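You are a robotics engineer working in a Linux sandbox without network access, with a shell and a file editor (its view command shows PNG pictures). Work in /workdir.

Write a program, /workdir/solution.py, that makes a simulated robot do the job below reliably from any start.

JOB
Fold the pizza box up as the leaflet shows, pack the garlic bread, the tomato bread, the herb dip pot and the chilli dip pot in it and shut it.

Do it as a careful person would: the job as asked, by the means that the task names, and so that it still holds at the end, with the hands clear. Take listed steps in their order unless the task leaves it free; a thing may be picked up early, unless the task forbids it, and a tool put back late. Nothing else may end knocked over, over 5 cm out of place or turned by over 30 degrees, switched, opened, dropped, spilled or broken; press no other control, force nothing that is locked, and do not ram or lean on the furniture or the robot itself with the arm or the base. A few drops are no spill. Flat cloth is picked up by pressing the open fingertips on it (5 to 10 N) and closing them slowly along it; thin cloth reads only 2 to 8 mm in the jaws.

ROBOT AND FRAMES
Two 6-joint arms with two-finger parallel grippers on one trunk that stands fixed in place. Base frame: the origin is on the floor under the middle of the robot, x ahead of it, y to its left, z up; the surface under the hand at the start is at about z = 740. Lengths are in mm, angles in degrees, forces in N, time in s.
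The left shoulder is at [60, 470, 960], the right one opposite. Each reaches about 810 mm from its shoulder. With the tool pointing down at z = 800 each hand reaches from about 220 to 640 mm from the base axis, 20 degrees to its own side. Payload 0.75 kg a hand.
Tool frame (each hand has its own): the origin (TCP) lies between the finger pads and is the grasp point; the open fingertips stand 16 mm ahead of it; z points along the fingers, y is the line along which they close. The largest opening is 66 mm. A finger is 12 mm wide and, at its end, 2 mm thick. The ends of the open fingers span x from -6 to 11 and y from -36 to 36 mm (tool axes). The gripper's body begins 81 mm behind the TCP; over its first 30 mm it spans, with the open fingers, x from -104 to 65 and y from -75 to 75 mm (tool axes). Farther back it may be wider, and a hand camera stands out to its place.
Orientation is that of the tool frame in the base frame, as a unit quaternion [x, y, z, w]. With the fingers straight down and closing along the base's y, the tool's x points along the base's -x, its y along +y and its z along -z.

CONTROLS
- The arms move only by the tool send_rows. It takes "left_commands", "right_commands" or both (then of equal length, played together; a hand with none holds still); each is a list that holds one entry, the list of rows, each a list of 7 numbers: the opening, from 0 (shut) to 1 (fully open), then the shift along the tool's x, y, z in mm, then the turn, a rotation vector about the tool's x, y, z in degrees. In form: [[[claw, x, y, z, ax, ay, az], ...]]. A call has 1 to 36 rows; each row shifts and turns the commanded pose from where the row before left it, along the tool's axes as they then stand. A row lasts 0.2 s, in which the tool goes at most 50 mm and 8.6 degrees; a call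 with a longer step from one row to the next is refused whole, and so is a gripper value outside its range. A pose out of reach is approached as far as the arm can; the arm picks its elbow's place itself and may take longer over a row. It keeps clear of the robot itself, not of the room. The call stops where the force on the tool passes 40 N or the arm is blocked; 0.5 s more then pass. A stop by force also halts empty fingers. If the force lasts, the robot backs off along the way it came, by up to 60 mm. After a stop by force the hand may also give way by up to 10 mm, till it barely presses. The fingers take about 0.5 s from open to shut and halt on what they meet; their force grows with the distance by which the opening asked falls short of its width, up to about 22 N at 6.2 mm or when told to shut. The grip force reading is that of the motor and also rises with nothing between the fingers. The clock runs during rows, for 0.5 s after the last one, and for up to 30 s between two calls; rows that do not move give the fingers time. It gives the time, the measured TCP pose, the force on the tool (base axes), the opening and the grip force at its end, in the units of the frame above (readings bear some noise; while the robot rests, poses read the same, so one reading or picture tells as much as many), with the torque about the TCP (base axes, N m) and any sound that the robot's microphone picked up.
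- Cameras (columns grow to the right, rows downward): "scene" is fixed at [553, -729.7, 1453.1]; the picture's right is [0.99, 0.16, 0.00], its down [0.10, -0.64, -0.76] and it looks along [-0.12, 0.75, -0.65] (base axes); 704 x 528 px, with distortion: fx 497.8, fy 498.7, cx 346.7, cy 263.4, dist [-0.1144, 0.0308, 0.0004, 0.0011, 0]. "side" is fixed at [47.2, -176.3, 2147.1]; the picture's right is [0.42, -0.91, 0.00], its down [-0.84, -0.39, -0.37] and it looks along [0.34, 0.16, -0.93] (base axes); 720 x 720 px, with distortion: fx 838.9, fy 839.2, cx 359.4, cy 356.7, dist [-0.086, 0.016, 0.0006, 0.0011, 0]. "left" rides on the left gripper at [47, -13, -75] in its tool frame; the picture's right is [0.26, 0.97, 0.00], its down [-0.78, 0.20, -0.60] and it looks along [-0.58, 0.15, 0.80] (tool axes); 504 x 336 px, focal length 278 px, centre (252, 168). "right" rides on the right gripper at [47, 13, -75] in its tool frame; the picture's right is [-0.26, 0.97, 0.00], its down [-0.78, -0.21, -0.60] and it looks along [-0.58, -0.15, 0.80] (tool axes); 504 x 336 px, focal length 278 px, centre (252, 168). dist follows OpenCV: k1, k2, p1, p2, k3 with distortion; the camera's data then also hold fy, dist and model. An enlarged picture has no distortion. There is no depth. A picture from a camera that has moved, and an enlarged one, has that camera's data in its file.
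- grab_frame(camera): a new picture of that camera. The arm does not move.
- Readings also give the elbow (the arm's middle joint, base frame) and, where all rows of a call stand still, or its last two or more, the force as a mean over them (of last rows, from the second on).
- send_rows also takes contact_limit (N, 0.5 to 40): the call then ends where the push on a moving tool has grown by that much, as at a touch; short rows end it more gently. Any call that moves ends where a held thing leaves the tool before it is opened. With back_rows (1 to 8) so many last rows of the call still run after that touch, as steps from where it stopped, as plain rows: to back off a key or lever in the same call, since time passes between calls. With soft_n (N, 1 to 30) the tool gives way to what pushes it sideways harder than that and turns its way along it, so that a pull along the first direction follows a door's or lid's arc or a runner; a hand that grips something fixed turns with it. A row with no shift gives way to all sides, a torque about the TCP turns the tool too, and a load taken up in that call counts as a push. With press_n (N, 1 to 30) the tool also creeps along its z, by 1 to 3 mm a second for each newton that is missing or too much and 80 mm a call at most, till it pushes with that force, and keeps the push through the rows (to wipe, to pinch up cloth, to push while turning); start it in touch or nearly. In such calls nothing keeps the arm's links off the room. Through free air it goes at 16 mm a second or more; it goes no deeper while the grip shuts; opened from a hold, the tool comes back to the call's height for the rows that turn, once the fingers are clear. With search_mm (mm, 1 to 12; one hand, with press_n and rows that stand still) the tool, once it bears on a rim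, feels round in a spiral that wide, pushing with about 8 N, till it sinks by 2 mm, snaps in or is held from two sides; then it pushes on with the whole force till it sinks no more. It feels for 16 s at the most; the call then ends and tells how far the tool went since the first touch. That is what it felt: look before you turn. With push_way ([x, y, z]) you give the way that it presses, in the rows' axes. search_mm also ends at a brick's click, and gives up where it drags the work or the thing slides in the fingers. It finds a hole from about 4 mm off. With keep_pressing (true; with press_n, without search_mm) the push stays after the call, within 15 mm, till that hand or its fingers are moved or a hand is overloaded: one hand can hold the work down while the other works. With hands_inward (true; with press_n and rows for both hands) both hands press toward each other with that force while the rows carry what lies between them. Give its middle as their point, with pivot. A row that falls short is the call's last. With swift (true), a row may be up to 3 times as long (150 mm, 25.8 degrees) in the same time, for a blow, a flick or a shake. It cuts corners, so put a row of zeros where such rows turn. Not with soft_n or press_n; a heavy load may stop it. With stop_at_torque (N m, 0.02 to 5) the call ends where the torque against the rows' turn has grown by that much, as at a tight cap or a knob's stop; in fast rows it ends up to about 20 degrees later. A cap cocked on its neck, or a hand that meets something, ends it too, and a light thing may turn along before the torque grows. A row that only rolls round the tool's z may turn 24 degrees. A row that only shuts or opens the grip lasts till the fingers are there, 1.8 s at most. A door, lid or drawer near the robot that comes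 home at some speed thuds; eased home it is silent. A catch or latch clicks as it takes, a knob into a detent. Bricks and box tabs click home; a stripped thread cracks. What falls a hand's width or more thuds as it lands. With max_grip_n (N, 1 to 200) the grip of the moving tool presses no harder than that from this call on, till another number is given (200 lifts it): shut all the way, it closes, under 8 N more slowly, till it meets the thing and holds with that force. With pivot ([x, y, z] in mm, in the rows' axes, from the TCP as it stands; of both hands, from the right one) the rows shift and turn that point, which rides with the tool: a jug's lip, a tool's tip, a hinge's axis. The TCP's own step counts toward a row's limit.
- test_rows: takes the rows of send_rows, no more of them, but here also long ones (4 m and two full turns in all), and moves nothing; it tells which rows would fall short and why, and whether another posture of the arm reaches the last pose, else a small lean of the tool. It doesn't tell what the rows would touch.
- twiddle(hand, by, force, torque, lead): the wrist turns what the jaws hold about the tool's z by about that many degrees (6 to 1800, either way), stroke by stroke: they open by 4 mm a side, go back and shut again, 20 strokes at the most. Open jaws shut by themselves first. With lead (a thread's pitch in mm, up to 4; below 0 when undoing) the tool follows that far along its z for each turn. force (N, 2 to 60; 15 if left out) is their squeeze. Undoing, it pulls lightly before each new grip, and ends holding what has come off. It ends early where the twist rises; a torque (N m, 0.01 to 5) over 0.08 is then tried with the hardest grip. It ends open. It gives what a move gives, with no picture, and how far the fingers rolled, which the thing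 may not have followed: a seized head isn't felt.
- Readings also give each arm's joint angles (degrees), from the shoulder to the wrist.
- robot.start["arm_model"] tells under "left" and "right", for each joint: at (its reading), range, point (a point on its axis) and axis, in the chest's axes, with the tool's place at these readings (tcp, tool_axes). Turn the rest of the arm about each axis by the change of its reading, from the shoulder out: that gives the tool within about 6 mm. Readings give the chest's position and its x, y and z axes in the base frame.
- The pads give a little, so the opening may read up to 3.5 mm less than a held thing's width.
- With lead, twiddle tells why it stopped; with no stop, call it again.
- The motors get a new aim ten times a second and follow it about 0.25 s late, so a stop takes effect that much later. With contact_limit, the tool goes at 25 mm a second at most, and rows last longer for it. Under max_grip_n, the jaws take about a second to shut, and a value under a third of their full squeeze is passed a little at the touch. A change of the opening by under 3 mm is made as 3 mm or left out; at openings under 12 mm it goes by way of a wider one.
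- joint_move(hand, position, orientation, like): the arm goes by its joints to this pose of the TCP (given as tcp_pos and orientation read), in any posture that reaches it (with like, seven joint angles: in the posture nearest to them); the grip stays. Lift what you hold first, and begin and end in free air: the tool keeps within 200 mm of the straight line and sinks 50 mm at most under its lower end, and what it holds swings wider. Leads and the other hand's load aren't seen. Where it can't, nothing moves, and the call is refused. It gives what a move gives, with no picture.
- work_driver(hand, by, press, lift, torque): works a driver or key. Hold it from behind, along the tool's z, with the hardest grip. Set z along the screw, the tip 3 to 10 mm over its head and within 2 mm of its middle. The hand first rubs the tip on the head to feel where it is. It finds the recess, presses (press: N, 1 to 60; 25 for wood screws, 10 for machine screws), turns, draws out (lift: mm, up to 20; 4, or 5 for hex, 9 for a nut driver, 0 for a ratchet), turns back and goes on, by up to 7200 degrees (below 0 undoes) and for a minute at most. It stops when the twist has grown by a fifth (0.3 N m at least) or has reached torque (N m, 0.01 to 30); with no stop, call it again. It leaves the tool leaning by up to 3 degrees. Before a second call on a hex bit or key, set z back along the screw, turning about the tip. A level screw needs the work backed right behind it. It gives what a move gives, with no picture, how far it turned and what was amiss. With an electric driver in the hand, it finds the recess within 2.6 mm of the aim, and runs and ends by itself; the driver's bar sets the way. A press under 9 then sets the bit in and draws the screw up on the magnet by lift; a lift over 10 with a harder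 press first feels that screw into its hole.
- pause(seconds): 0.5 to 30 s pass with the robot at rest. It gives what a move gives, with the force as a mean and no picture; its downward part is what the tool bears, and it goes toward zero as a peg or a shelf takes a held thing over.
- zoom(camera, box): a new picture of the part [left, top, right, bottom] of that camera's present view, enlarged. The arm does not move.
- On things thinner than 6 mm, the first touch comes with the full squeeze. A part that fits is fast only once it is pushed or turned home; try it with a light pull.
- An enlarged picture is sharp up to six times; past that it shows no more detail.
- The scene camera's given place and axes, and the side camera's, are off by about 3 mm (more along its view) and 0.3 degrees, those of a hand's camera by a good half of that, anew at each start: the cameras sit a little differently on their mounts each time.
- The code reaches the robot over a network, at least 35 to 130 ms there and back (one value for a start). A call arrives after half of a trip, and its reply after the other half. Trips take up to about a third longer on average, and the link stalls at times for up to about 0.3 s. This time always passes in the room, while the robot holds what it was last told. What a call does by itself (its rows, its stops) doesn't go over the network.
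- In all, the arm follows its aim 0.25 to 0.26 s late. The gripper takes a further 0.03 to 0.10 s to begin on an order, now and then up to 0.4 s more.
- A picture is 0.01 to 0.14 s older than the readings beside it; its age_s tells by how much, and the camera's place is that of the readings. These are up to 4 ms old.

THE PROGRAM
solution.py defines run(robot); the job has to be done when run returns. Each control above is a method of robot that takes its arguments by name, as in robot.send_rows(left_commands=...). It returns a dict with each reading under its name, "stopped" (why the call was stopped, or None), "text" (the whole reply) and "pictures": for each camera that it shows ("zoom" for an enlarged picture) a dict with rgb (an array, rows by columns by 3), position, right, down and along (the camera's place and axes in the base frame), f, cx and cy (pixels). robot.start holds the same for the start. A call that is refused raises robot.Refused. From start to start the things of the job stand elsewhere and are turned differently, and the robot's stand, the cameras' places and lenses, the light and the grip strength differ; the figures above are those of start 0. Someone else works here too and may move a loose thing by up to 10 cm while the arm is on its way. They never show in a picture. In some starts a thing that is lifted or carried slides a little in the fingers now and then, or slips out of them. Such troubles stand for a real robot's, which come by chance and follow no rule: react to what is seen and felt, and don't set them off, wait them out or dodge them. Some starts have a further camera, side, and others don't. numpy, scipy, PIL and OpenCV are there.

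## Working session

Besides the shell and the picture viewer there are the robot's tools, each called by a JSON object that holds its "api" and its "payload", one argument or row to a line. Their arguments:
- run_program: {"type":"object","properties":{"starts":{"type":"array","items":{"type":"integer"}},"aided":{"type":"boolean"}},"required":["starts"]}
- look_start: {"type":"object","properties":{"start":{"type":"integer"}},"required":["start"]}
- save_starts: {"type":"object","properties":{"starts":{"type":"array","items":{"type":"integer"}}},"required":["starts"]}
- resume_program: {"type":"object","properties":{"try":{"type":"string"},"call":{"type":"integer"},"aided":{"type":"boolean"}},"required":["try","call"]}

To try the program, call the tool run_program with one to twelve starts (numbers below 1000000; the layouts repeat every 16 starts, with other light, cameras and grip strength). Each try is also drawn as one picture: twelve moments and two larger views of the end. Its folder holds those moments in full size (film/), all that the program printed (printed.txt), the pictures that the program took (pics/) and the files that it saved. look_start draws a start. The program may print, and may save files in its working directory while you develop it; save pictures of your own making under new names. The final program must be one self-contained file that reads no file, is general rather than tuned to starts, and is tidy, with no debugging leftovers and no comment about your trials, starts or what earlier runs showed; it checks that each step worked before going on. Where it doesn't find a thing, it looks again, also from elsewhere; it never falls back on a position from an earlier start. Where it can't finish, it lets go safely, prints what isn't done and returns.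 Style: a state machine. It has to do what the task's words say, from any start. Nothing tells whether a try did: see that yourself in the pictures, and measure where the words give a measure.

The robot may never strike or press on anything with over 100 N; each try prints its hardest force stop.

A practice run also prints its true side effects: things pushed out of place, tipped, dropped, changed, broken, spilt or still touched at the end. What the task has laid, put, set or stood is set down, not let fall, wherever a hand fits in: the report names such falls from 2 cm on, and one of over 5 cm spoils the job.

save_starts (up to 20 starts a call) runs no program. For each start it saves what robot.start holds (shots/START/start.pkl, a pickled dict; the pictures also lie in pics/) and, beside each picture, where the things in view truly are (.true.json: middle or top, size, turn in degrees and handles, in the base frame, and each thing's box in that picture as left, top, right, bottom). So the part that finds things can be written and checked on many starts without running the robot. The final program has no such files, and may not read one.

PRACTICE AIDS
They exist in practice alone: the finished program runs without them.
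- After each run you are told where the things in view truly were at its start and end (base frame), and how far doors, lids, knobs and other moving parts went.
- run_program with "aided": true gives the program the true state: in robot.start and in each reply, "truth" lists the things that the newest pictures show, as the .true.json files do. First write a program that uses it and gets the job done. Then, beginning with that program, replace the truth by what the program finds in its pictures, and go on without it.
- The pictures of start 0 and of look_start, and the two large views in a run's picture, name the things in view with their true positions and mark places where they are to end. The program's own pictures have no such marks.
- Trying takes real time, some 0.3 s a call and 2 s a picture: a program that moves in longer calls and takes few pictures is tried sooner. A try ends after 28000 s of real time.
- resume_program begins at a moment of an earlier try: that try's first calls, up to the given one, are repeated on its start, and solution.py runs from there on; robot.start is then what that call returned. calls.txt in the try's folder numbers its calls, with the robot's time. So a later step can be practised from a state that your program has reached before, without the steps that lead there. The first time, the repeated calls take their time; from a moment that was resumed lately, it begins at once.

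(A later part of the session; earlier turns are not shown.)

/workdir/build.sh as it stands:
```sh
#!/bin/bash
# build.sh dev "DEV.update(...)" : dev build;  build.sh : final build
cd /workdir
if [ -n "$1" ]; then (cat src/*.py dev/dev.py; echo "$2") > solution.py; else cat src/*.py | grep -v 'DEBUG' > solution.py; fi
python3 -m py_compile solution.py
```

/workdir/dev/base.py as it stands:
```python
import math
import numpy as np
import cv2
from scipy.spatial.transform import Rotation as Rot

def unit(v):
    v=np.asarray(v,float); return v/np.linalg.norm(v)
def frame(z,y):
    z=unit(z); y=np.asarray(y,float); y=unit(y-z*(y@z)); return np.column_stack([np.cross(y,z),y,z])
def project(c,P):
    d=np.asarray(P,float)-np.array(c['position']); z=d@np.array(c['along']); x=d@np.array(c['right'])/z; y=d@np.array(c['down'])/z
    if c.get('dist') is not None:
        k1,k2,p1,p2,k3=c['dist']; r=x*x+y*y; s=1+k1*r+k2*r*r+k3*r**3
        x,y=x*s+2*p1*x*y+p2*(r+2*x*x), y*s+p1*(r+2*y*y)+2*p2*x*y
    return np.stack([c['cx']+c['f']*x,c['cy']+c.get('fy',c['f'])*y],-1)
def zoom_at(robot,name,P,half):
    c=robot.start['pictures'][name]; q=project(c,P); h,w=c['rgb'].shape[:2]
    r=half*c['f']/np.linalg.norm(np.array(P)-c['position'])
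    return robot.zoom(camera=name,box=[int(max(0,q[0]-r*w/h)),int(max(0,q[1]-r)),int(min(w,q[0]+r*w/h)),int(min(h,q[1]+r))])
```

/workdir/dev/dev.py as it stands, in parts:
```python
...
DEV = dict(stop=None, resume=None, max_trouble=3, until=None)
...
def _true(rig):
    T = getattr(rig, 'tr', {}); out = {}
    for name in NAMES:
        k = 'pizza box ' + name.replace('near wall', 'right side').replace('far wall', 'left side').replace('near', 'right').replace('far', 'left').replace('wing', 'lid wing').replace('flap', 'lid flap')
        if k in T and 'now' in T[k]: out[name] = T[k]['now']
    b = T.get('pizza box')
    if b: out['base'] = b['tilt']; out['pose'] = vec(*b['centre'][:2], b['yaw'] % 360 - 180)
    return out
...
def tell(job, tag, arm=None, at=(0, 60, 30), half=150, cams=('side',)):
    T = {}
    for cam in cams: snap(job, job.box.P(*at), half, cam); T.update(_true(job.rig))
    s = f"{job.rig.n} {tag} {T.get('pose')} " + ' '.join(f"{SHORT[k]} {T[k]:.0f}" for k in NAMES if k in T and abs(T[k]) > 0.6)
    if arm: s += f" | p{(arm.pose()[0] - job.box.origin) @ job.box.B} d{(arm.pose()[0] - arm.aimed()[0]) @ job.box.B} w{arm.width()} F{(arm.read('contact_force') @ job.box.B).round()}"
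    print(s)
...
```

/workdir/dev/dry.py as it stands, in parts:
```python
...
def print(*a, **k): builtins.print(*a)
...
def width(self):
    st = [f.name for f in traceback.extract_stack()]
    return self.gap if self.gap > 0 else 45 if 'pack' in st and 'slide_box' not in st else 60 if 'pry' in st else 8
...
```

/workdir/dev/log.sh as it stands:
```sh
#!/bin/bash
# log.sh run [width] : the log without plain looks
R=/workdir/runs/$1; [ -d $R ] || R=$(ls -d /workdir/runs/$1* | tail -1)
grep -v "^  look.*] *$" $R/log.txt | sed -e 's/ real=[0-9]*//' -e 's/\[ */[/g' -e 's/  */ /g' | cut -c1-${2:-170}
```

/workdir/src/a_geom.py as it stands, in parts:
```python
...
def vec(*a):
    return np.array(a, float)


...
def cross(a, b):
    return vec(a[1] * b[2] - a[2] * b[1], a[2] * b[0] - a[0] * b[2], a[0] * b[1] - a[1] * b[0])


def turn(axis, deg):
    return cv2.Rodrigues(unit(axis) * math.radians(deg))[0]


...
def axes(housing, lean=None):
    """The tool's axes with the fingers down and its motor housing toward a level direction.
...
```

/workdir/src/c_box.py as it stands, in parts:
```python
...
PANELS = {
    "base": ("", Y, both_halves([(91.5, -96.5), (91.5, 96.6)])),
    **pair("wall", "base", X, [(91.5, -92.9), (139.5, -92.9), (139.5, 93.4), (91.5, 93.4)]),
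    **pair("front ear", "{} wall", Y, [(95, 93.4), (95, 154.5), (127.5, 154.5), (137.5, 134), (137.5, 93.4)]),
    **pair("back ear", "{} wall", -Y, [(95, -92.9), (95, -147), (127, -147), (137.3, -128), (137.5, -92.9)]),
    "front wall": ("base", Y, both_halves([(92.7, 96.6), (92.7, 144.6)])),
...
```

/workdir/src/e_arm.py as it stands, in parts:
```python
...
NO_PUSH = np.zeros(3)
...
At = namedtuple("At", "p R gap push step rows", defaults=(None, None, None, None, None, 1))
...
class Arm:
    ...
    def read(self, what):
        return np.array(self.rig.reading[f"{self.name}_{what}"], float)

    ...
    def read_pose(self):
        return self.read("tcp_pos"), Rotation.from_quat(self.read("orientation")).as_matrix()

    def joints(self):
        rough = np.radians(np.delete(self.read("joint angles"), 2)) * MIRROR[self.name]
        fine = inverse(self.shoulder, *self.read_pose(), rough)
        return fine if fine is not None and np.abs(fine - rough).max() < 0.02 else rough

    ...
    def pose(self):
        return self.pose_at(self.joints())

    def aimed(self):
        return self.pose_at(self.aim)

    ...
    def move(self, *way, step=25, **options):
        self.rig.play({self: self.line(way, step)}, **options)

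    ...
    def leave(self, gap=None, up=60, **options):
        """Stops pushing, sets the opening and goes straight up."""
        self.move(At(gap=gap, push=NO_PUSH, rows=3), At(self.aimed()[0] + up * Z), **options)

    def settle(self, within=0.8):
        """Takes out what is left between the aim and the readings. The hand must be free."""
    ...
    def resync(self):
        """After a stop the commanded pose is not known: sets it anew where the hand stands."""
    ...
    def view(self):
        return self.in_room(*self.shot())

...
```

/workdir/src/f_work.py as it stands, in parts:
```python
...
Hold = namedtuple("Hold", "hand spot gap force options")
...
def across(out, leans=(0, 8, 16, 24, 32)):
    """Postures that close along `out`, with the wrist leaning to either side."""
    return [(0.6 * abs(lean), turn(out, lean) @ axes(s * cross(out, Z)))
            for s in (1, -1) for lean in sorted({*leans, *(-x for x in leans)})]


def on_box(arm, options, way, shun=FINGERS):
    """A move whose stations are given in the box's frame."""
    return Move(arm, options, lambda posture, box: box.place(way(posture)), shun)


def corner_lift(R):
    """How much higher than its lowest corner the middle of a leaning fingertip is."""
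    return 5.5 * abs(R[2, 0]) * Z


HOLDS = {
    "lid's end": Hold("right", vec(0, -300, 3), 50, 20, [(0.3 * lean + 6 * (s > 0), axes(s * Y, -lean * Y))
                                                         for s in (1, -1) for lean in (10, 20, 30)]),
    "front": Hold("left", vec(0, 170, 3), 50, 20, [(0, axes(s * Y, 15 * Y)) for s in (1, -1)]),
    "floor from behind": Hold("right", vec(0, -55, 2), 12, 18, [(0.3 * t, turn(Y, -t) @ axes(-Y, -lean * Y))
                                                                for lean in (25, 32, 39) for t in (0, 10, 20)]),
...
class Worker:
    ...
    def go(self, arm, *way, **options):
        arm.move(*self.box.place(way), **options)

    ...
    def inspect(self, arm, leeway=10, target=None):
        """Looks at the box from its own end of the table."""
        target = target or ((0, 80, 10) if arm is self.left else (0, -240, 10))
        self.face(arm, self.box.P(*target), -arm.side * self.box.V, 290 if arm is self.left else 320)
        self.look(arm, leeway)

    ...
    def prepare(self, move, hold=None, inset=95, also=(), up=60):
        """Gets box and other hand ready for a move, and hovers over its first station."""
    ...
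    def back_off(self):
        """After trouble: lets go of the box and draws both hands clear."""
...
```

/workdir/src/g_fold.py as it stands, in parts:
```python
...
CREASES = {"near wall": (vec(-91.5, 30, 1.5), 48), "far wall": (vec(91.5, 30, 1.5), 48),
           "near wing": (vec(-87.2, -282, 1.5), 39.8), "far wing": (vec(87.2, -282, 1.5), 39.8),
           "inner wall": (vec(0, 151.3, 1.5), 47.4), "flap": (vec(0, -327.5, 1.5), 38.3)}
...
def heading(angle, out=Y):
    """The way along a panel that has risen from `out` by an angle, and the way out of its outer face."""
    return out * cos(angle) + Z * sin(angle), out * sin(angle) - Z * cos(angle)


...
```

```bash
cd /workdir && for f in e2 e3 e4; do echo "--- $f"; head -32 exp/$f.py | cut -c1-190; done; grep -n -A22 "^def pry" exp/lib.py | cut -c1-190
```

```text
--- e2
def run(robot):
    job=load(robot,'009','cal'); rig=job.rig
    L=job.left; O,B=true_frame(rig)
    for N,P,steps,sw in ((10,15,[45],8),(20,25,[45],8),(12,22,[5,10,13,16,19,22,25,30,35,40],3)):
        F=(O,B); U,V=B[:,0],B[:,1]
        R=pick_roll(L,O+B@vec(-110,0,30),turn(V,-2.6)@tool_axes(-Z,U))
        L.swing_to(O+B@vec(-108,0,30),R,66)
        L.move(At(O+B@vec(-108,0,6)))
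        p0=O+B@vec(-108,0,0)
        L.move(At(p0,step=4),At(push=-P*Z)); show(L,'press',F)
        L.grip(45,rows=2,max_grip_n=N); show(L,'squeeze',F)
        w=float(L.read('gripper_width')); piv=p0+B@vec(w/2,0,1.5)
        for a in steps:
            L.move(*[At(piv+turn(V,b)@(p0-piv),turn(V,b)@R,40) for b in (np.arange(7.5,a+.1,7.5) if len(steps)==1 else [a])],swing=sw); look(rig,O+B@vec(-111,0,20)); show(L,f'roll{a}',F)
            if L.read('gripper_width')<42: break
        L.move(At(push=NO_PUSH)); L.grip(66,rows=2); L.shift(vec(0,0,70)); O,B=look(rig,O+B@vec(-111,0,20),130); show(L,'off',F)
--- e3
def run(robot):
    job=load(robot,'009','cal'); rig=job.rig
    O,B=job.origin,turn(Z,job.yaw); F=(O,B); U,V=B[:,0],B[:,1]
    log=[]
    def rec(a): log.append((a.name,a.shoulder,inverse(a.shoulder,*a.sent,a.aim),a.joints(),a.read('contact_force'),a.read('wrist_torque'),a.aim))
    rng=np.random.default_rng(0)
    L=job.left
    for P,R in ((vec(400,330,0),DOWN),(vec(330,330,0),turn(X,-25)@DOWN@turn(Z,60)),(vec(450,300,0),turn(Y,-25)@DOWN@turn(Z,-60))):
        L.swing_to(P+Z*800,R,0)
        for k in range(8):
            L.move((P+Z*800+rng.normal(0,8,3),R@from_rotvec(rng.normal(0,3,3)))); rec(L)
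        L.move((P+Z*748,R))
        for z in (742,739,736,733,730,727,730,734,738,742):
            r=L.move((P+Z*z,R),step=2); rec(L); show(L,f'z{z}')
            if r: break
        L.move((P+Z*800,R))
    pickle.dump(log,open('log.pkl','wb'))
    L.swing_to(vec(400,330,760),DOWN); p,R=L.sent
    r=rig.call('send_rows',left_commands=[[[0,0,0,8,0,0,0]]*8]); print(r['text'])
    r=rig.call('send_rows',left_commands=[[[0,0,0,-8,0,0,0]]*3]); print(r['text'])
    r=rig.call('send_rows',left_commands=[[[0,0,0,8,0,0,0]]*8],contact_limit=5); print(r['text'])
--- e4
def run(robot):
    job=load(robot,'009','cal'); rig=job.rig
    A=job.right; cam=job.fixed['scene']; out=[]
    P=vec(430,-330,930)
    for k,(what,gap) in enumerate((('x',66),('y',66),('x',0))):
        d=unit(P+vec(0,0,80)-cam.p)   # line of sight
        z=unit(-Z-d*np.dot(-Z,d))
        R=tool_axes(z,np.cross(z,d)) if what=='x' else tool_axes(z,d)
        R=pick_roll(A,P+z*80+vec(0,0,80),R)
        A.swing_to(P+z*80+vec(0,0,80),R,gap); A.grip(gap,3)
        p,R=A.pose()
        v=job.enlarge('scene',np.array([p-R[:,2]*110]),130)
        a=0 if what=='y' else 1
        g=np.arange(-130,130,0.5); h=np.arange(-260,20,0.5)
        Q=p+g[None,:,None]*R[:,a]+h[:,None,None]*R[:,2]
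        im=np.stack([sample(v.rgb[...,c].astype(np.float32),v.project(Q),outside=0) for c in range(3)],-1)
        im=(255*(im/255)**0.55).astype(np.uint8).copy()
        for t in range(-120,130,20): cv2.line(im,((t+130)*2,0),((t+130)*2,560),(255,0,0) if t else (0,255,0),1); cv2.putText(im,str(t),((t+130)*2-12,555),0,0.35,(0,0,255))
        for t in range(-240,10,20): cv2.line(im,(0,(t+260)*2),(520,(t+260)*2),(255,0,0) if t else (0,255,0),1); cv2.putText(im,str(t),(0,(t+260)*2),0,0.35,(0,0,255))
        out.append(im)
    Image.fromarray(np.hstack(out)).save('/tmp/a.png')
    Image.fromarray(np.hstack(out)).save('hand.png')
32:def pry(job, arm, edge, out, R, roll=40, N=11, P=18, swing=2.0, tilt=2.2):
33-    ax = np.cross(out, Z)
34-    R = turn(ax, -tilt) @ R
35-    p0 = edge - out * 30 + Z * (1.9 + 5.5 * abs(R[2, 0]))
36-    arm.swing_to(p0 + 60 * Z, R, 66)
37-    arm.move(At(p0 + 6 * Z)); arm.settle()
38-    arm.move(At(p0, step=4), At(push=-P * Z)); m = arm.read('wrist_torque') @ ax
39-    arm.grip(46, rows=1, max_grip_n=N)
40-    w = float(arm.read('gripper_width')); piv = p0 - out * w / 2
41-    o = [f"pry M{m:.2f} -> M{arm.read('wrist_torque') @ ax:.2f} w{w} f{arm.read('finger_force')} F{arm.read('contact_force')[2]:.0f}"]
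42-    for a0, a1 in ((0, roll / 2), (roll / 2, roll)):
43-        arm.move(*[At(piv + turn(ax, a) @ (p0 - piv), turn(ax, a) @ R) for a in np.linspace(a0, a1, 4)[1:]], swing=swing)
44-        o.append(f"| w{arm.read('gripper_width')} f{arm.read('finger_force')} F{arm.read('contact_force')[2]:.0f}")
45-    print(*o)
46-    arm.move(At(push=-8*Z), At(gap=66, rows=2), max_grip_n=200)
47-    p, R = arm.pose_at(arm.aim)
48-    arm.move(At(push=NO_PUSH), At(p - R[:, 2] * 25 + 30 * Z))
49-def push_over(job, arm, f, hinge, out, L, R, start, end, gap=66, r_end=32):
50-    off = -np.sign(R[:,1] @ out) * R[:,1] * (gap / 2 + .5)
51-    def pt(r, a, t=1.5): return hinge + out * (r * cos(a) + t * sin(a)) + Z * (r * sin(a) - t * cos(a))
52-    sink = min(14, L * sin(start) - 5)
53-    arm.swing_to(pt(L + 10, start) + off + 50 * Z, R, gap)
54-    way = [At(pt(L, start) + 10 * out + off - sink * Z), At(pt(L, start) + off - sink * Z)]
--
113:def pry2(arm, hinge, out, L, N=12, top=44, log=None):
114-    n = Nut(arm, hinge - out * (62 - L), out, top=top)
115-    p, R = n.pose(-2.6, 66)
116-    arm.swing_to(p + 60 * Z, R, 66); arm.move(At(p + 6 * Z)); arm.settle()
117-    arm.move(At(p, step=4), At(push=-n.P * Z)); o = [n.st()]
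118-    arm.grip(0, max_grip_n=N); o.append(n.st())
119-    for fi in (2, 8, 18, 30, top):
120-        arm.move(At(*n.pose(fi, n.w()))); o.append(f"w{n.w():.0f}")
121-    print(*o, n.st(), log and log(), sep=' | ')
122-    arm.move(At(gap=66, push=-8 * Z, rows=3), max_grip_n=200)
123-    p, R = arm.pose_at(arm.aim)
124-    arm.move(At(push=NO_PUSH), At(p + 12 * out + 20 * Z), At(p + 12 * out + 60 * Z))
125-def over(arm, hinge, out, L, start, end, log=None, F=4, depth=12):
126-    def pt(a):
127-        r = L * cos(a) * out + L * sin(a) * Z - depth * Z if a <= 90 else (L - depth) * (cos(a) * out + sin(a) * Z) + 3 * (sin(a) * out - cos(a) * Z)
128-        return hinge + vec(r[0], r[1], max(r[2], 2)) - 33.5 * out
129-    def force(a): return F * a / 180 * (-sin(a) * out + cos(a) * Z) - 3 * np.clip((80 - a) / 30, 0, 1) * (cos(a) * out + sin(a) * Z)
130-    R = choose(arm, across(out), lambda R: [(pt(start) + 10 * out, R), (pt(90), R), (pt(end), R)])
131-    arm.swing_to(pt(start) + 8 * out + 60 * Z, R, 66); arm.move(At(pt(start) + 8 * out)); arm.settle()
132-    arm.move(At(pt(start), step=4), At(push=force(start)))
133-    last = start
134-    for stop in (60, 90, 120, 150, end):
135-        arm.move(*[At(pt(a), push=force(a)) for a in np.linspace(last, stop, 5)[1:]]); last = stop
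```

```bash
cd /workdir && cat > exp/z1.py <<'E'
HOLDS["floor"] = Hold("right", vec(0, -35, 2), 60, 20, [(0.3 * abs(lean - 30), axes(-Y, -lean * Y)) for lean in (20, 25, 32, 39)])
def wipe(self, arm, name, v, tilt, H, down, hold, top=13):
    (crease, length), out = CREASES[name], PANELS[name][1]
    crease = vec(crease[0], v, 1.5) if out[0] else crease
    def at(R, beyond, z, push=None, gap=50):
        T = turn(cross(out, Z), -tilt)
        return At(crease + (length + beyond) * out + (z - 1.5) * Z + corner_lift(R) - T @ out * gap / 2, T @ R, gap, push)
    R = self.prepare(on_box(arm, across(out), lambda R: [at(R, 6, 0), at(R, 0, 30)]), hold)
    self.go(arm, at(R, 6, 7)); arm.settle()
    self.go(arm, at(R, 6, 1)._replace(step=3), At(push=-down * Z, rows=2))
    self.go(arm, at(R, 0, 1, -down * Z - H * out)._replace(rows=5), At(rows=2))
    tell(self, f'{name} tilt {tilt} H {H} down {down}', arm, crease)
    self.go(arm, at(R, 0, 1, -H * out)._replace(rows=3), at(R, -1, top)._replace(rows=6), At(rows=1))
    tell(self, '   up', arm, crease)
    self.go(arm, at(R, 0, top, NO_PUSH)._replace(rows=2), at(R, 12, top), at(R, 12, 60))
def exp(self):
    for name in ('near wall', 'far wall'):
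        for tilt, H, down in ((8, 8, 4), (20, 8, 4), (8, 4, 4), (8, 12, 8)):
            try: wipe(self, self.left, name, 10, tilt, H, down, 'floor')
            except Trouble as e: print('trouble', e); self.back_off()
DEV.update(exp=exp, resume=('102_start9', 60))
E
./build.sh dev "$(cat exp/z1.py)"
```

```text
(no output)
```

{"api": "resume_program", "payload": {
  "try": "102_start9",
  "call": 60,
  "aided": true
}}

```text
start 9: the program ran to its end; ended at 323 s after 128 calls; force stops 0; side effects: pizza is still touched; picture: runs/103_start9/film.png
truly, at the start (base frame, mm): pizza box middle [387.0, 186.0, 741.0], turned 175.0 degrees; garlic bread middle [364.0, 472.0, 750.0], turned -104.0 degrees; pizza box inside top [387.0, 184.0, 743.0], turned 175.0 degrees; tomato bread middle [571.0, 475.0, 750.0], turned -109.0 degrees; herb dip pot middle [329.0, -294.0, 751.0], turned -54.0 degrees; chilli dip pot middle [624.0, -279.0, 751.0], turned -91.0 degrees; pizza box right lid wing middle [260.0, -43.0, 741.0], turned to 0.0 degrees (shut 90.0, open 0.0); pizza box wall top middle [401.0, 333.0, 741.0], turned to -0.0 degrees (shut 90.0, open 0.0); pizza box inner wall middle [403.0, 360.0, 741.0], turned to 0.0 degrees (shut 90.0, open 0.0); pizza box front wall middle [398.0, 306.0, 741.0], turned to -0.0 degrees (shut 90.0, open 0.0); pizza box right front ear middle [283.0, 318.0, 741.0], turned to -0.0 degrees (shut 90.0, open 0.0); pizza box right back ear middle [261.0, 77.0, 741.0], turned to 0.0 degrees (shut 90.0, open 0.0); pizza box lid middle [365.0, -49.0, 741.0], turned to 0.0 degrees (shut 90.0, open 0.0); pizza box back wall middle [376.0, 66.0, 741.0], turned to -0.0 degrees (shut 90.0, open 0.0); pizza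 box right side middle [272.0, 197.0, 741.0], turned to 0.0 degrees (shut 90.0, open 0.0); pizza box left front ear middle [513.0, 297.0, 741.0], turned to -0.0 degrees (shut 90.0, open 0.0)
truly, at the end (base frame, mm): pizza box middle [365.0, 147.0, 741.0], turned -177.0 degrees; garlic bread middle [364.0, 472.0, 750.0], turned -104.0 degrees; pizza box inside top [365.0, 145.0, 743.0], turned -177.0 degrees; tomato bread middle [571.0, 475.0, 750.0], turned -109.0 degrees; herb dip pot middle [329.0, -294.0, 751.0], turned -54.0 degrees; chilli dip pot middle [624.0, -279.0, 751.0], turned -91.0 degrees; pizza box back wall middle [371.0, 26.0, 742.0], turned to 0.2 degrees (shut 90.0, open 0.0); pizza box left side middle [480.0, 153.0, 742.0], turned to 1.4 degrees (shut 90.0, open 0.0); pizza box right side middle [249.0, 140.0, 742.0], turned to 0.3 degrees (shut 90.0, open 0.0); pizza box right back ear middle [256.0, 20.0, 742.0], turned to 0.3 degrees (shut 90.0, open 0.0); pizza box left back ear middle [487.0, 33.0, 742.0], turned to 0.2 degrees (shut 90.0, open 0.0); pizza box left front ear middle [473.0, 275.0, 742.0], turned to 0.0 degrees (shut 90.0, open 0.0); pizza box front wall middle [358.0, 267.0, 742.0], turned to 0.3 degrees (shut 90.0, open 0.0); pizza box lid middle [378.0, -89.0, 742.0], turned to -0.2 degrees (shut 90.0, open 0.0); pizza box wall top middle [357.0, 295.0, 742.0], turned to -0.0 degrees (shut 90.0, open 0.0); pizza box right front ear middle [243.0, 263.0, 742.0], turned to 0.0 degrees (shut 90.0, open 0.0)
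truly, parts that move: pizza box right lid wing turns from 90 (shut) to 0 (open) degrees: 0 at the start, 0 to 0.2 on the way, 0.2 at the end; pizza box wall top turns from 90 (shut) to 0 (open) degrees: -0 at the start, -0 to -0 on the way, -0 at the end; pizza box inner wall turns from 90 (shut) to 0 (open) degrees: 0 at the start, 0 to 0 on the way, -0 at the end; pizza box front wall turns from 90 (shut) to 0 (open) degrees: -0 at the start, -0 to 0.3 on the way, 0.3 at the end; pizza box right front ear turns from 90 (shut) to 0 (open) degrees: -0 at the start, -0 to -0 on the way, 0 at the end; pizza box right back ear turns from 90 (shut) to 0 (open) degrees: 0 at the start, 0 to 0.3 on the way, 0.3 at the end; pizza box lid turns from 90 (shut) to 0 (open) degrees: 0 at the start, -0.2 to 0 on the way, -0.2 at the end; pizza box back wall turns from 90 (shut) to 0 (open) degrees: -0 at the start, -0 to 0.2 on the way, 0.2 at the end
HALT
```

```bash
cd /workdir && dev/log.sh 103 170
```

```text
resume 102_start9 60
slide [394. 182.5 -5.6] to [420. 125. 0.]
 posture right 8 3
84 near wall tilt 8 H 8 down 4 [420. 134. -2.] | p[-113.9 10.2 4.5] d[0.8 0.2 0. ] w51.0 F[-11. 6. 7.]
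86 up [420. 134. -2.] | p[-101. 11.1 20.5] d[12.7 1.1 4. ] w50.0 F[-1. 1. -3.]
 posture left 12 0
95 near wall tilt 20 H 8 down 4 [420. 134. -2.] | p[-118.9 9.2 9.6] d[-2.8 -0.8 0. ] w50.5 F[-6. 3. 4.]
97 up [420. 134. -2.] | p[-106. 11.1 23.5] d[9. 1.1 2. ] w50.0 F[-1. 1. -3.]
107 near wall tilt 8 H 4 down 4 [420. 134. -2.] | p[-114.6 9. 4.2] d[0.2 -1. -0.3] w50.3 F[-5. 3. 4.]
109 up [420. 134. -2.] nW 1 | p[-107. 8.2 18.8] d[6.8 -1.8 2.3] w50.0 F[-1. 1. -3.]
119 near wall tilt 8 H 12 down 8 [420. 134. -2.] nW 1 | p[-113.7 10.6 4.5] d[1.1 0.6 0. ] w51.1 F[-11. 6. 9.]
121 up [421. 133. -2.] nW 14 | p[-111.9 10.5 15. ] d[1.9 0.5 -1.5] w51.1 F[-7. -0. -9.]
slide [426.2 132.1 -2.1] to [375. 140. 0.]
 posture right 10 1
145 far wall tilt 8 H 8 down 4 [373. 145. 1.] | p[117.9 9. 4.5] d[3.1 -1. -0. ] w51.0 F[14. -5. 8.]
147 up [370. 145. 2.] | p[110.6 11.4 5.4] d[-3.2 1.4 -11.1] w51.4 F[16. -6. -3.]
 posture right 10 1
 posture left 7 5
160 far wall tilt 20 H 8 down 4 [370. 146. 2.] fW 1 | p[122.3 9.5 10.8] d[6.3 -0.5 0.4] w50.7 F[16. -5. 10.]
162 up [370. 146. 2.] fW 1 | p[115.5 10.3 11.5] d[0.4 0.3 -10.8] w51.2 F[17. -6. -2.]
172 far wall tilt 8 H 4 down 4 [369. 146. 2.] fW 1 | p[119.5 10.2 4.2] d[4.8 0.2 -0.2] w51.0 F[13. -6. 7.]
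174 up [369. 146. 2.] fW 12 | p[112.6 11.2 14. ] d[-1.1 1.2 -2.5] w51.0 F[11. -6. -7.]
185 far wall tilt 8 H 12 down 8 [369. 146. 2.] | p[117.4 9.3 4.4] d[2.7 -0.7 -0. ] w51.2 F[15. -5. 11.]
187 up [365. 146. 3.] | p[110.1 11.6 5.4] d[-3.7 1.6 -11.1] w51.5 F[16. -5. -2.]
HALT
```

```bash
cd /workdir && cat > exp/z2.py <<'E'
HOLDS["floor"] = Hold("right", vec(0, -35, 2), 60, 23, [(0.3 * abs(lean - 30), axes(-Y, -lean * Y)) for lean in (20, 25, 32, 39)])
HOLDS["lid's middle"] = Hold("left", vec(0, -195, 2), 60, 23, [(0.3 * abs(lean - 35), axes(s * Y, lean * Y)) for lean in (25, 32, 39) for s in (1, -1)])
LIFTS = {"near wall": (vec(-91.5, 5, 1.5), 48), "far wall": (vec(91.5, 5, 1.5), 48),
           "near wing": (vec(-87.2, -235, 1.5), 39.8), "far wing": (vec(87.2, -235, 1.5), 39.8),
           "inner wall": (vec(0, 120, 1.5), 78.7), "flap": (vec(0, -327.5, 1.5), 38.3)}
def wipe(self, arm, name, hold, N=14, V=4, end=56):
    (crease, length), out = LIFTS[name], PANELS[name][1]
    T = turn(cross(out, Z), -7)
    def bearing(R, angle, beyond=0, k=1):
        along, outside = heading(angle, out)
        return At(crease + length * along + 1.5 * outside + beyond * out + corner_lift(R) - T @ out * 30, T @ R, 60, -k * (N * along + V * outside))
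    R = self.prepare(on_box(arm, across(out), lambda R: [bearing(R, 0, 6, 0), bearing(R, 0), bearing(R, end)]), hold)
    start = bearing(R, 0, 6, 0)
    self.go(arm, At(start.p + 7 * Z)); arm.settle()
    self.go(arm, At(start.p + Z, step=3), At(push=-8 * Z, rows=2), At(bearing(R, 0).p + Z, push=-8 * Z - N * out, rows=5), At(rows=2))
    shift = (arm.pose()[0] - arm.aimed()[0]) @ self.box.B @ out
    tell(self, f'{name} N {N}', arm, crease)
    for a0 in np.arange(0, end, 14):
        self.go(arm, *(bearing(R, a, shift) for a in np.linspace(a0, a0 + 14, 5)[1:]))
        tell(self, f'   {a0 + 14}', arm, crease)
    self.go(arm, At(push=NO_PUSH, rows=2), At(bearing(R, end, 25).p), At(bearing(R, end, 25).p + 30 * Z))
    self.unsure[name] = (25, 12)
    if name == 'inner wall': self.unsure.update({'front wall': (15, 10), 'wall top': (5, 4), 'inner wall': (5, 8)})
    self.inspect(arm)
def exp(self):
    for arm, name, hold, N, V in ((self.left, 'near wall', 'floor', 14, 4), (self.left, 'far wall', 'floor', 14, 4), (self.left, 'inner wall', 'floor from behind', 10, 2),
           (self.right, 'flap', "lid's middle", 14, 4), (self.right, 'far wing', "lid's middle", 14, 4), (self.right, 'near wing', "lid's middle", 14, 4)):
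        try: wipe(self, arm, name, hold, N, V)
        except Trouble as e: print('trouble', e); self.back_off()
DEV.update(exp=exp, resume=('102_start9', 60))
E
./build.sh dev "$(cat exp/z2.py)"
```

```text
(no output)
```

{"api": "resume_program", "payload": {
  "try": "102_start9",
  "call": 60,
  "aided": true
}}

```text
start 9: the program ran to its end; ended at 410 s after 172 calls; force stops 0; side effects: pizza lid is still touched; picture: runs/104_start9/film.png
truly, at the start (base frame, mm): pizza box middle [387.0, 186.0, 741.0], turned 175.0 degrees; garlic bread middle [364.0, 472.0, 750.0], turned -104.0 degrees; pizza box inside top [387.0, 184.0, 743.0], turned 175.0 degrees; tomato bread middle [571.0, 475.0, 750.0], turned -109.0 degrees; herb dip pot middle [329.0, -294.0, 751.0], turned -54.0 degrees; chilli dip pot middle [624.0, -279.0, 751.0], turned -91.0 degrees; pizza box right lid wing middle [260.0, -43.0, 741.0], turned to 0.0 degrees (shut 90.0, open 0.0); pizza box wall top middle [401.0, 333.0, 741.0], turned to -0.0 degrees (shut 90.0, open 0.0); pizza box inner wall middle [403.0, 360.0, 741.0], turned to 0.0 degrees (shut 90.0, open 0.0); pizza box front wall middle [398.0, 306.0, 741.0], turned to -0.0 degrees (shut 90.0, open 0.0); pizza box right front ear middle [283.0, 318.0, 741.0], turned to -0.0 degrees (shut 90.0, open 0.0); pizza box right back ear middle [261.0, 77.0, 741.0], turned to 0.0 degrees (shut 90.0, open 0.0); pizza box lid middle [365.0, -49.0, 741.0], turned to 0.0 degrees (shut 90.0, open 0.0); pizza box back wall middle [376.0, 66.0, 741.0], turned to -0.0 degrees (shut 90.0, open 0.0); pizza box right side middle [272.0, 197.0, 741.0], turned to 0.0 degrees (shut 90.0, open 0.0); pizza box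 left front ear middle [513.0, 297.0, 741.0], turned to -0.0 degrees (shut 90.0, open 0.0)
truly, at the end (base frame, mm): pizza box middle [383.0, 140.0, 742.0], turned 180.0 degrees; garlic bread middle [364.0, 472.0, 750.0], turned -104.0 degrees; pizza box inside top [383.0, 138.0, 743.0], turned 180.0 degrees; tomato bread middle [571.0, 475.0, 750.0], turned -109.0 degrees; herb dip pot middle [329.0, -294.0, 751.0], turned -54.0 degrees; chilli dip pot middle [624.0, -279.0, 751.0], turned -91.0 degrees; pizza box lid middle [383.0, -96.0, 741.0], turned to 0.1 degrees (shut 90.0, open 0.0); pizza box back wall middle [383.0, 19.0, 741.0], turned to -0.1 degrees (shut 90.0, open 0.0); pizza box left lid wing middle [488.0, -100.0, 742.0], turned to 1.1 degrees (shut 90.0, open 0.0); pizza box right lid wing middle [277.0, -99.0, 741.0], turned to 0.1 degrees (shut 90.0, open 0.0); pizza box left back ear middle [498.0, 19.0, 742.0], turned to 0.3 degrees (shut 90.0, open 0.0); pizza box right back ear middle [268.0, 20.0, 742.0], turned to 0.2 degrees (shut 90.0, open 0.0); pizza box lid flap middle [382.0, -207.0, 746.0], turned to 12.9 degrees (shut 90.0, open 0.0); pizza box left side middle [499.0, 140.0, 742.0], turned to 0.3 degrees (shut 90.0, open 0.0); pizza box right side middle [268.0, 141.0, 742.0], turned to 0.3 degrees (shut 90.0, open 0.0); pump barrel middle [355.0, -382.0, 794.0], turned -90.0 degrees
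truly, parts that move: pizza box right lid wing turns from 90 (shut) to 0 (open) degrees: 0 at the start, 0 to 9.4 on the way, 0.1 at the end; pizza box wall top turns from 90 (shut) to 0 (open) degrees: -0 at the start, -0 to 36.1 on the way, 12.5 at the end; pizza box inner wall turns from 90 (shut) to 0 (open) degrees: 0 at the start, -0.6 to 14.2 on the way, -0.6 at the end; pizza box front wall turns from 90 (shut) to 0 (open) degrees: -0 at the start, -0 to 15.4 on the way, 4 at the end; pizza box right front ear turns from 90 (shut) to 0 (open) degrees: -0 at the start, -0 to -0 on the way, 0 at the end; pizza box right back ear turns from 90 (shut) to 0 (open) degrees: 0 at the start, 0 to 0.3 on the way, 0.2 at the end; pizza box lid turns from 90 (shut) to 0 (open) degrees: 0 at the start, -0.4 to 0.1 on the way, 0.1 at the end; pizza box back wall turns from 90 (shut) to 0 (open) degrees: -0 at the start, -0.1 to 0.3 on the way, -0.1 at the end
HALT
```

```bash
cd /workdir && dev/log.sh 104 170
```

```text
resume 102_start9 60
slide [394. 182.5 -5.6] to [420. 125. 0.]
 posture right 9 3
83 near wall N 14 [420. 133. -2.] | p[-108.7 5.1 4.5] d[1. 0.1 -0.1] w61.5 F[-14. 6. 11.]
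85 14 [420. 133. -2.] nW 11 | p[-107.4 5. 13.8] d[0.2 -0. -1.5] w61.5 F[-11. 0. -7.]
87 28 [420. 133. -2.] | p[-83. 10.4 30.6] d[20.8 5.4 4.3] w60.1 F[-0. 1. -3.]
89 42 [420. 133. -2.] | p[-80.1 11.5 35.5] d[17.2 6.5 -0.7] w60.1 F[-3. 2. 0.]
91 56 [420. 133. -2.] | p[-76.9 14.1 38.8] d[11.9 9.1 -5.3] w60.1 F[-4. 2. -0.]
 look 94 l 0.96/180 [426.8 129.3 -2.1] err [6.8 -3.7 -0.1] nW -0/0
slide [426.8 129.3 -2.1] to [375. 140. 0.]
 posture right 9 1
114 far wall N 14 [374. 146. 1.] | p[114.3 4.4 4.4] d[4.6 -0.6 -0.2] w61.5 F[14. -4. 13.]
116 14 [374. 147. 1.] | p[108.1 4.5 5.3] d[-5.1 -0.5 -10. ] w61.5 F[13. -3. 2.]
118 28 [369. 148. 2.] fW 1 | p[103.4 8.3 6.3] d[-5.9 3.3 -20.1] w61.9 F[17. -5. -4.]
120 42 [364. 150. 3.] fW 7 FW 1 | p[97.7 13. 11.8] d[-5.2 8. -24.3] w61.7 F[19. -6. -4.]
122 56 [359. 151. 4.] FW 1 | p[64.6 1.7 10.9] d[-29.8 -3.3 -33.2] w60.1 F[6. -5. -3.]
 look 125 l 0.96/160 [366.7 148.6 4.1] err [7.7 -2.4 0.1] fW 0/0
135 inner wall N 10 [360. 152. 4.] FW 1 | p[0. 167.6 4.7] d[0. -1.3 0. ] w60.9 F[-5. 9. 6.]
137 14 [360. 151. 4.] FW 7 WT 5 IW 5 | p[0.2 165.2 23.3] d[0.2 -0.4 0.6] w61.0 F[-1. 8. -3.]
139 28 [361. 151. 4.] FW 12 WT 11 IW 10 | p[0.4 159.2 40.2] d[0.4 0.1 -0.6] w61.0 F[-2. 8. -3.]
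141 42 [361. 151. 4.] FW 15 WT 15 IW 13 | p[0.4 152.7 50.6] d[0.4 4.3 -6.1] w61.0 F[1. 9. -2.]
143 56 [361. 151. 4.] FW 15 WT 36 IW 14 | p[-0.7 137.5 61.9] d[-0.7 3.3 -7.7] w60.6 F[1. 5. -2.]
 look 146 l 0.95/139 [367.7 148. 4. ] err [6.7 -3. -0. ] FW 6/3 WT 4/12 IW 4/-1
158 flap N 14 [361. 151. 4.] | p[1.6 -336.3 4.8] d[1.6 -0.3 0.1] w61.5 F[-7. -15. 9.]
160 14 [361. 151. 4.] flap 13 | p[1.9 -335.4 13.1] d[1.9 0.1 0.1] w61.5 F[0. -10. -7.]
162 28 [361. 151. 4.] flap 24 | p[1.8 -332.8 20.6] d[1.8 -0.3 -1.3] w61.3 F[-0. -9. -4.]
164 42 [361. 151. 4.] flap 32 | p[1.8 -330.8 25.5] d[1.8 -3.4 -4.2] w61.3 F[-5. -12. 2.]
166 56 [361. 151. 4.] flap 37 | p[1.8 -328.7 28.5] d[1.8 -8. -7.6] w61.2 F[-1. -11. 1.]
 look 169 r 1.00/201 [366.8 148.4 4. ] err [5.8 -2.6 -0. ] flap 15/13
slide [366.8 148.4 4. ] to [375. 140. 0.]
 look 173 l 0.98/49 [367.6 148.2 4. ] err [6.6 -2.8 0. ] WT 4/12
 look 179 l 0.96/181 [376.5 139.1 2.7] err [6.5 -2.9 -0.3] WT 5/12
 posture right 9 5
190 far wing N 14 [370. 142. 3.] FW 4 flap 13 | p[99.3 -235.1 5. ] d[2.1 -0.1 -0.4] w61.3 F[16. 4. 12.]
192 14 [370. 141. 3.] FW 4 flap 13 | p[94.5 -236.2 5.2] d[-4. -1.2 -8.9] w61.7 F[12. 2. -0.]
194 28 [369. 140. 2.] FW 4 flap 13 | p[91.6 -242.3 5.5] d[-3.7 -7.3 -17.8] w61.9 F[16. 3. 1.]
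196 42 [368. 138. 1.] fWg 2 flap 13 | p[86. -246.6 7.1] d[-4.1 -11.6 -24.4] w61.9 F[21. 5. -3.]
198 56 [368. 137. 0.] fWg 5 flap 13 | p[81. -250.3 9.2] d[-2. -15.3 -28.9] w61.9 F[19. 6. -3.]
 look 201 r 1.00/214 [374. 133.5 -0.4] err [6. -3.5 -0.4] fWg 0/1
slide [374. 133.5 -0.4] to [395. 140. 0.]
 look 205 l 0.95/55 [375.4 133.1 -0. ] err [6.4 -2.9 -0. ] WT 5/12
 look 211 l 0.97/180 [390.3 136.3 -0.6] err [6.3 -3.7 -0.6] WT 5/12 IW 5/-1
 posture right 11 0
221 near wing N 14 [383. 140. 0.] fWg 1 flap 13 | p[-99. -234.8 4.5] d[-1.8 0.2 -0.1] w61.5 F[-13. -6. 13.]
223 14 [384. 140. 0.] nWg 9 fWg 1 flap 13 | p[-95.3 -235.1 11.3] d[2.9 -0.1 -2. ] w61.3 F[-8. 1. -8.]
225 28 [384. 140. 0.] fWg 1 flap 13 | p[-72.4 -241.7 25.3] d[22.6 -6.7 2.8] w60.1 F[-1. -1. -3.]
227 42 [384. 140. 0.] fWg 1 flap 13 | p[-71.6 -243.4 28.8] d[18.2 -8.4 -1.8] w60.1 F[-4. -4. 1.]
229 56 [383. 140. 0.] fWg 1 flap 13 | p[-68.3 -245. 31. ] d[14.4 -10. -6.3] w60.1 F[-3. -4. 0.]
 look 232 r 1.00/212 [388.8 137.1 -0.6] err [5.8 -2.9 -0.6] nWg -1/0
HALT
```

```bash
cd /workdir && cat > exp/z3.py <<'E'
def exp(self):
    arm, out = self.left, -X
    def lever(R, roll, width=56, up=0):
        T = turn(cross(out, Z), roll)
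        return At(vec(-40, 60, 3 + up) + corner_lift(R) + T @ out * width / 2, T @ R, width)
    R = self.prepare(on_box(arm, across(out), lambda R: [lever(R, 4), lever(R, 44)]), 'floor from behind')
    for P in (16, 22, 28, 34):
        for roll, drag in ((4, 0), (44, 0), (44, 0.5)):
            try:
                self.go(arm, lever(R, 4, up=8), lever(R, 4)._replace(step=4), At(push=-P * Z), At(push=-P * Z + drag * P * out * 0.5))
                self.go(arm, *(lever(R, r) for r in np.linspace(4, roll, 8)), At(rows=5))
                F = arm.read('contact_force').round(); d = (arm.pose()[0] - arm.aimed()[0]).round(1)
                self.go(arm, At(push=NO_PUSH, rows=3), lever(R, roll, up=12))
                tell(self, f'P {P} roll {roll} drag {drag} F{F} d{d}', arm, (-60, 60, 0))
                if _true(self.rig).get('base', 0) > 1:
                    for up in (20, 30, 45):
                        self.go(arm, lever(R, roll, up=up)); tell(self, f'    up {up}', arm, (-60, 60, 0))
                self.go(arm, lever(R, roll, up=20), lever(R, 4, up=20))
            except Trouble as e:
                print('trouble', e); arm.leave(up=20); self.hold('floor from behind')
DEV.update(exp=exp, resume=('102_start9', 60))
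E
./build.sh dev "$(cat exp/z3.py)"
```

```text
(no output)
```

{"api": "resume_program", "payload": {
  "try": "102_start9",
  "call": 60,
  "aided": true
}}

```text
start 9: the program ran to its end; ended at 238 s after 70 calls; force stops 2, the hardest at 42 N; side effects: pizza is still touched; picture: runs/105_start9/film.png
truly, at the start (base frame, mm): pizza box middle [387.0, 186.0, 741.0], turned 175.0 degrees; garlic bread middle [364.0, 472.0, 750.0], turned -104.0 degrees; pizza box inside top [387.0, 184.0, 743.0], turned 175.0 degrees; tomato bread middle [571.0, 475.0, 750.0], turned -109.0 degrees; herb dip pot middle [329.0, -294.0, 751.0], turned -54.0 degrees; chilli dip pot middle [624.0, -279.0, 751.0], turned -91.0 degrees; pizza box right lid wing middle [260.0, -43.0, 741.0], turned to 0.0 degrees (shut 90.0, open 0.0); pizza box wall top middle [401.0, 333.0, 741.0], turned to -0.0 degrees (shut 90.0, open 0.0); pizza box inner wall middle [403.0, 360.0, 741.0], turned to 0.0 degrees (shut 90.0, open 0.0); pizza box front wall middle [398.0, 306.0, 741.0], turned to -0.0 degrees (shut 90.0, open 0.0); pizza box right front ear middle [283.0, 318.0, 741.0], turned to -0.0 degrees (shut 90.0, open 0.0); pizza box right back ear middle [261.0, 77.0, 741.0], turned to 0.0 degrees (shut 90.0, open 0.0); pizza box lid middle [365.0, -49.0, 741.0], turned to 0.0 degrees (shut 90.0, open 0.0); pizza box back wall middle [376.0, 66.0, 741.0], turned to -0.0 degrees (shut 90.0, open 0.0); pizza box right side middle [272.0, 197.0, 741.0], turned to 0.0 degrees (shut 90.0, open 0.0); pizza box left front ear middle [513.0, 297.0, 741.0], turned to -0.0 degrees (shut 90.0, open 0.0)
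truly, at the end (base frame, mm): pizza box middle [386.0, 185.0, 741.0], turned 175.0 degrees; garlic bread middle [364.0, 472.0, 750.0], turned -104.0 degrees; pizza box inside top [386.0, 183.0, 743.0], turned 175.0 degrees; tomato bread middle [571.0, 475.0, 750.0], turned -109.0 degrees; herb dip pot middle [329.0, -294.0, 751.0], turned -54.0 degrees; chilli dip pot middle [624.0, -279.0, 751.0], turned -91.0 degrees; pizza box back wall middle [375.0, 64.0, 741.0], turned to 0.1 degrees (shut 90.0, open 0.0); pizza box right front ear middle [283.0, 317.0, 742.0], turned to 0.0 degrees (shut 90.0, open 0.0); pizza box right side middle [271.0, 195.0, 742.0], turned to 0.1 degrees (shut 90.0, open 0.0); pizza box front wall middle [398.0, 305.0, 742.0], turned to 0.0 degrees (shut 90.0, open 0.0); pizza box wall top middle [400.0, 332.0, 742.0], turned to -0.0 degrees (shut 90.0, open 0.0); pizza box left back ear middle [490.0, 54.0, 742.0], turned to 0.1 degrees (shut 90.0, open 0.0); pizza box right back ear middle [260.0, 76.0, 742.0], turned to 0.1 degrees (shut 90.0, open 0.0); pizza box left side middle [501.0, 174.0, 742.0], turned to 0.1 degrees (shut 90.0, open 0.0); pizza box inner wall middle [403.0, 359.0, 742.0], turned to -0.0 degrees (shut 90.0, open 0.0); pizza box lid middle [364.0, -51.0, 741.0], turned to -0.0 degrees (shut 90.0, open 0.0)
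truly, parts that move: pizza box right lid wing turns from 90 (shut) to 0 (open) degrees: 0 at the start, 0 to 0 on the way, 0 at the end; pizza box wall top turns from 90 (shut) to 0 (open) degrees: -0 at the start, -0 to -0 on the way, -0 at the end; pizza box inner wall turns from 90 (shut) to 0 (open) degrees: 0 at the start, 0 to 0 on the way, -0 at the end; pizza box front wall turns from 90 (shut) to 0 (open) degrees: -0 at the start, -0 to -0 on the way, 0 at the end; pizza box right front ear turns from 90 (shut) to 0 (open) degrees: -0 at the start, -0 to -0 on the way, 0 at the end; pizza box right back ear turns from 90 (shut) to 0 (open) degrees: 0 at the start, 0 to 0.1 on the way, 0.1 at the end; pizza box lid turns from 90 (shut) to 0 (open) degrees: 0 at the start, -0.1 to 0 on the way, -0 at the end; pizza box back wall turns from 90 (shut) to 0 (open) degrees: -0 at the start, -0 to 0.1 on the way, 0.1 at the end
HALT
```

```bash
cd /workdir && dev/log.sh 105 170
```

```text
resume 102_start9 60
 posture right 9 0
69 P 16 roll 4 drag 0 F[-1. 0. 21.] d[1.8 1.5 0.7] [387. 186. -5.] | p[-66.1 61.8 17.2] d[1.8 1.8 0.3] w56.0 F[-1. 1. -3.]
74 P 16 roll 44 drag 0 F[2. -2. 18.] d[2.1 0.9 0.9] [387. 185. -5.] | p[-58.5 61.2 34.8] d[1.6 1.2 0.4] w56.0 F[6. -3. -3.]
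79 P 16 roll 44 drag 0.5 F[4. -1. 18.] d[0.9 0.4 0.8] [387. 185. -5.] | p[-58.5 60.5 34.3] d[1.7 0.5 -0.1] w56.0 F[6. -2. -4.]
84 P 22 roll 4 drag 0 F[-0. 1. 25.] d[0.8 0.2 0.5] [387. 185. -5.] | p[-66.4 59.8 16.5] d[1.6 -0.2 -0.4] w56.0 F[0. 1. -3.]
89 P 22 roll 44 drag 0 F[0. -1. 24.] d[1.2 -0.7 0.3] [386. 185. -5.] | p[-59.6 60.2 34.3] d[0.5 0.2 -0.2] w56.0 F[5. -2. -3.]
94 P 22 roll 44 drag 0.5 F[5. 0. 25.] d[2.3 0.6 0.4] [386. 185. -5.] | p[-58.1 61.3 33.6] d[2. 1.3 -0.8] w56.0 F[3. -0. -2.]
99 P 28 roll 4 drag 0 F[-3. 2. 38.] d[-0.4 0.2 0.4] [386. 185. -5.] | p[-66.8 58.8 16.2] d[1.2 -1.2 -0.7] w56.0 F[-0. 1. -4.]
104 P 28 roll 44 drag 0 F[1. -0. 27.] d[1.4 -0.9 0.1] [386. 185. -5.] | p[-59.3 60.3 34.2] d[0.8 0.3 -0.3] w56.0 F[5. -2. -4.]
109 P 28 roll 44 drag 0.5 F[4. 1. 29.] d[1.1 1. 0.4] [386. 185. -5.] | p[-58. 60.5 33.3] d[2.1 0.5 -1.2] w56.0 F[5. -3. -3.]
 STOP 112 send_rows stopped in row 1 (left hand): the force on the tool passed its limit at 41 N 
trouble stopped in row 1 (left hand): the force on the tool passed its limit at 41 N (the readings are from after the stop); the commanded pose is now the measured one
 posture right 8 0
122 P 34 roll 44 drag 0 F[0. 1. 32.] d[1.6 -0.9 -0.3] [386. 185. -5.] | p[-58.9 59.9 35.5] d[1.2 -0.1 1.1] w56.0 F[6. -1. -3.]
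 STOP 124 send_rows stopped in row 11 (left hand): the force on the tool passed its limit at 42 N 
trouble stopped in row 11 (left hand): the force on the tool passed its limit at 42 N (the readings are from after the stop); the commanded pose is now the measured one
 posture right 8 0
HALT
```

```bash
cd /workdir && cat > exp/z4.py <<'E'
def exp(self):
    arm, out = self.left, -X
    self.rig.n = 74
    for a in self.rig.arms:
        a.aim = a.lead = a.joints(); a.gap = a.width(); a.sent = a.read_pose()
    P = (-100, 30, 10)
    tell(self, 'end of roll', arm, P, 45, ('scene', 'side')); arm.view()
    p, R = arm.pose()
    print('axes', (self.box.B.T @ R).round(2).tolist())
    arm.resync()
    tell(self, 'resynced', arm, P, 45, ('scene',))
    arm.move(At(gap=arm.width() + 7, rows=4), max_grip_n=200)
    tell(self, 'opened', arm, P, 45, ('scene',)); arm.view()
    arm.move(At(p - 12 * R[:, 2], rows=3))
    tell(self, 'retracted', arm, P, 45, ('scene',)); arm.view()
    arm.move(At(p - 12 * R[:, 2] + 20 * Z, rows=3))
    tell(self, 'up', arm, P, 45, ('scene',)); arm.view()
DEV.update(exp=exp, resume=('102_start9', 60))
E
./build.sh dev "$(cat exp/z4.py)"
```

```text
(no output)
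```

{"api": "resume_program", "payload": {
  "try": "102_start9",
  "call": 74,
  "aided": true
}}

```text
start 9: the program ran to its end; ended at 154 s after 14 calls; force stops 0; side effects: none; picture: runs/106_start9/film.png
truly, at the start (base frame, mm): pizza box middle [387.0, 186.0, 741.0], turned 175.0 degrees; garlic bread middle [364.0, 472.0, 750.0], turned -104.0 degrees; pizza box inside top [387.0, 184.0, 743.0], turned 175.0 degrees; tomato bread middle [571.0, 475.0, 750.0], turned -109.0 degrees; herb dip pot middle [329.0, -294.0, 751.0], turned -54.0 degrees; chilli dip pot middle [624.0, -279.0, 751.0], turned -91.0 degrees; pizza box right lid wing middle [260.0, -43.0, 741.0], turned to 0.0 degrees (shut 90.0, open 0.0); pizza box wall top middle [401.0, 333.0, 741.0], turned to -0.0 degrees (shut 90.0, open 0.0); pizza box inner wall middle [403.0, 360.0, 741.0], turned to 0.0 degrees (shut 90.0, open 0.0); pizza box front wall middle [398.0, 306.0, 741.0], turned to -0.0 degrees (shut 90.0, open 0.0); pizza box right front ear middle [283.0, 318.0, 741.0], turned to -0.0 degrees (shut 90.0, open 0.0); pizza box right back ear middle [261.0, 77.0, 741.0], turned to 0.0 degrees (shut 90.0, open 0.0); pizza box lid middle [365.0, -49.0, 741.0], turned to 0.0 degrees (shut 90.0, open 0.0); pizza box back wall middle [376.0, 66.0, 741.0], turned to -0.0 degrees (shut 90.0, open 0.0); pizza box right side middle [272.0, 197.0, 741.0], turned to 0.0 degrees (shut 90.0, open 0.0); pizza box left front ear middle [513.0, 297.0, 741.0], turned to -0.0 degrees (shut 90.0, open 0.0)
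truly, at the end (base frame, mm): pizza box middle [399.0, 182.0, 741.0], turned 173.0 degrees; garlic bread middle [364.0, 472.0, 750.0], turned -104.0 degrees; pizza box inside top [399.0, 181.0, 743.0], turned 173.0 degrees; tomato bread middle [571.0, 475.0, 750.0], turned -109.0 degrees; herb dip pot middle [329.0, -294.0, 751.0], turned -54.0 degrees; chilli dip pot middle [624.0, -279.0, 751.0], turned -91.0 degrees; pizza box right side middle [284.0, 196.0, 742.0], turned to 1.2 degrees (shut 90.0, open 0.0); pizza box right front ear middle [298.0, 317.0, 742.0], turned to 0.3 degrees (shut 90.0, open 0.0); pizza box right back ear middle [270.0, 76.0, 742.0], turned to 0.1 degrees (shut 90.0, open 0.0); pizza box front wall middle [413.0, 302.0, 742.0], turned to 0.1 degrees (shut 90.0, open 0.0); pizza box wall top middle [416.0, 330.0, 742.0], turned to -0.0 degrees (shut 90.0, open 0.0); pizza box back wall middle [385.0, 62.0, 741.0], turned to 0.0 degrees (shut 90.0, open 0.0); pizza box inner wall middle [419.0, 356.0, 742.0], turned to -0.0 degrees (shut 90.0, open 0.0); pump barrel middle [355.0, -492.0, 794.0], turned -90.0 degrees; pump plunger middle [355.0, -438.0, 811.0], turned -90.0 degrees; pump barrel middle [355.0, -382.0, 794.0], turned -90.0 degrees
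truly, parts that move: pizza box right lid wing turns from 90 (shut) to 0 (open) degrees: 0 at the start, 0 to 0 on the way, 0 at the end; pizza box wall top turns from 90 (shut) to 0 (open) degrees: -0 at the start, -0 to -0 on the way, -0 at the end; pizza box inner wall turns from 90 (shut) to 0 (open) degrees: 0 at the start, 0 to 0 on the way, -0 at the end; pizza box front wall turns from 90 (shut) to 0 (open) degrees: -0 at the start, -0 to 0.1 on the way, 0.1 at the end; pizza box right front ear turns from 90 (shut) to 0 (open) degrees: -0 at the start, -0 to 0.3 on the way, 0.3 at the end; pizza box right back ear turns from 90 (shut) to 0 (open) degrees: 0 at the start, 0 to 0.1 on the way, 0.1 at the end; pizza box lid turns from 90 (shut) to 0 (open) degrees: 0 at the start, 0 to 0 on the way, 0 at the end; pizza box back wall turns from 90 (shut) to 0 (open) degrees: -0 at the start, -0 to -0 on the way, 0 at the end
HALT
```

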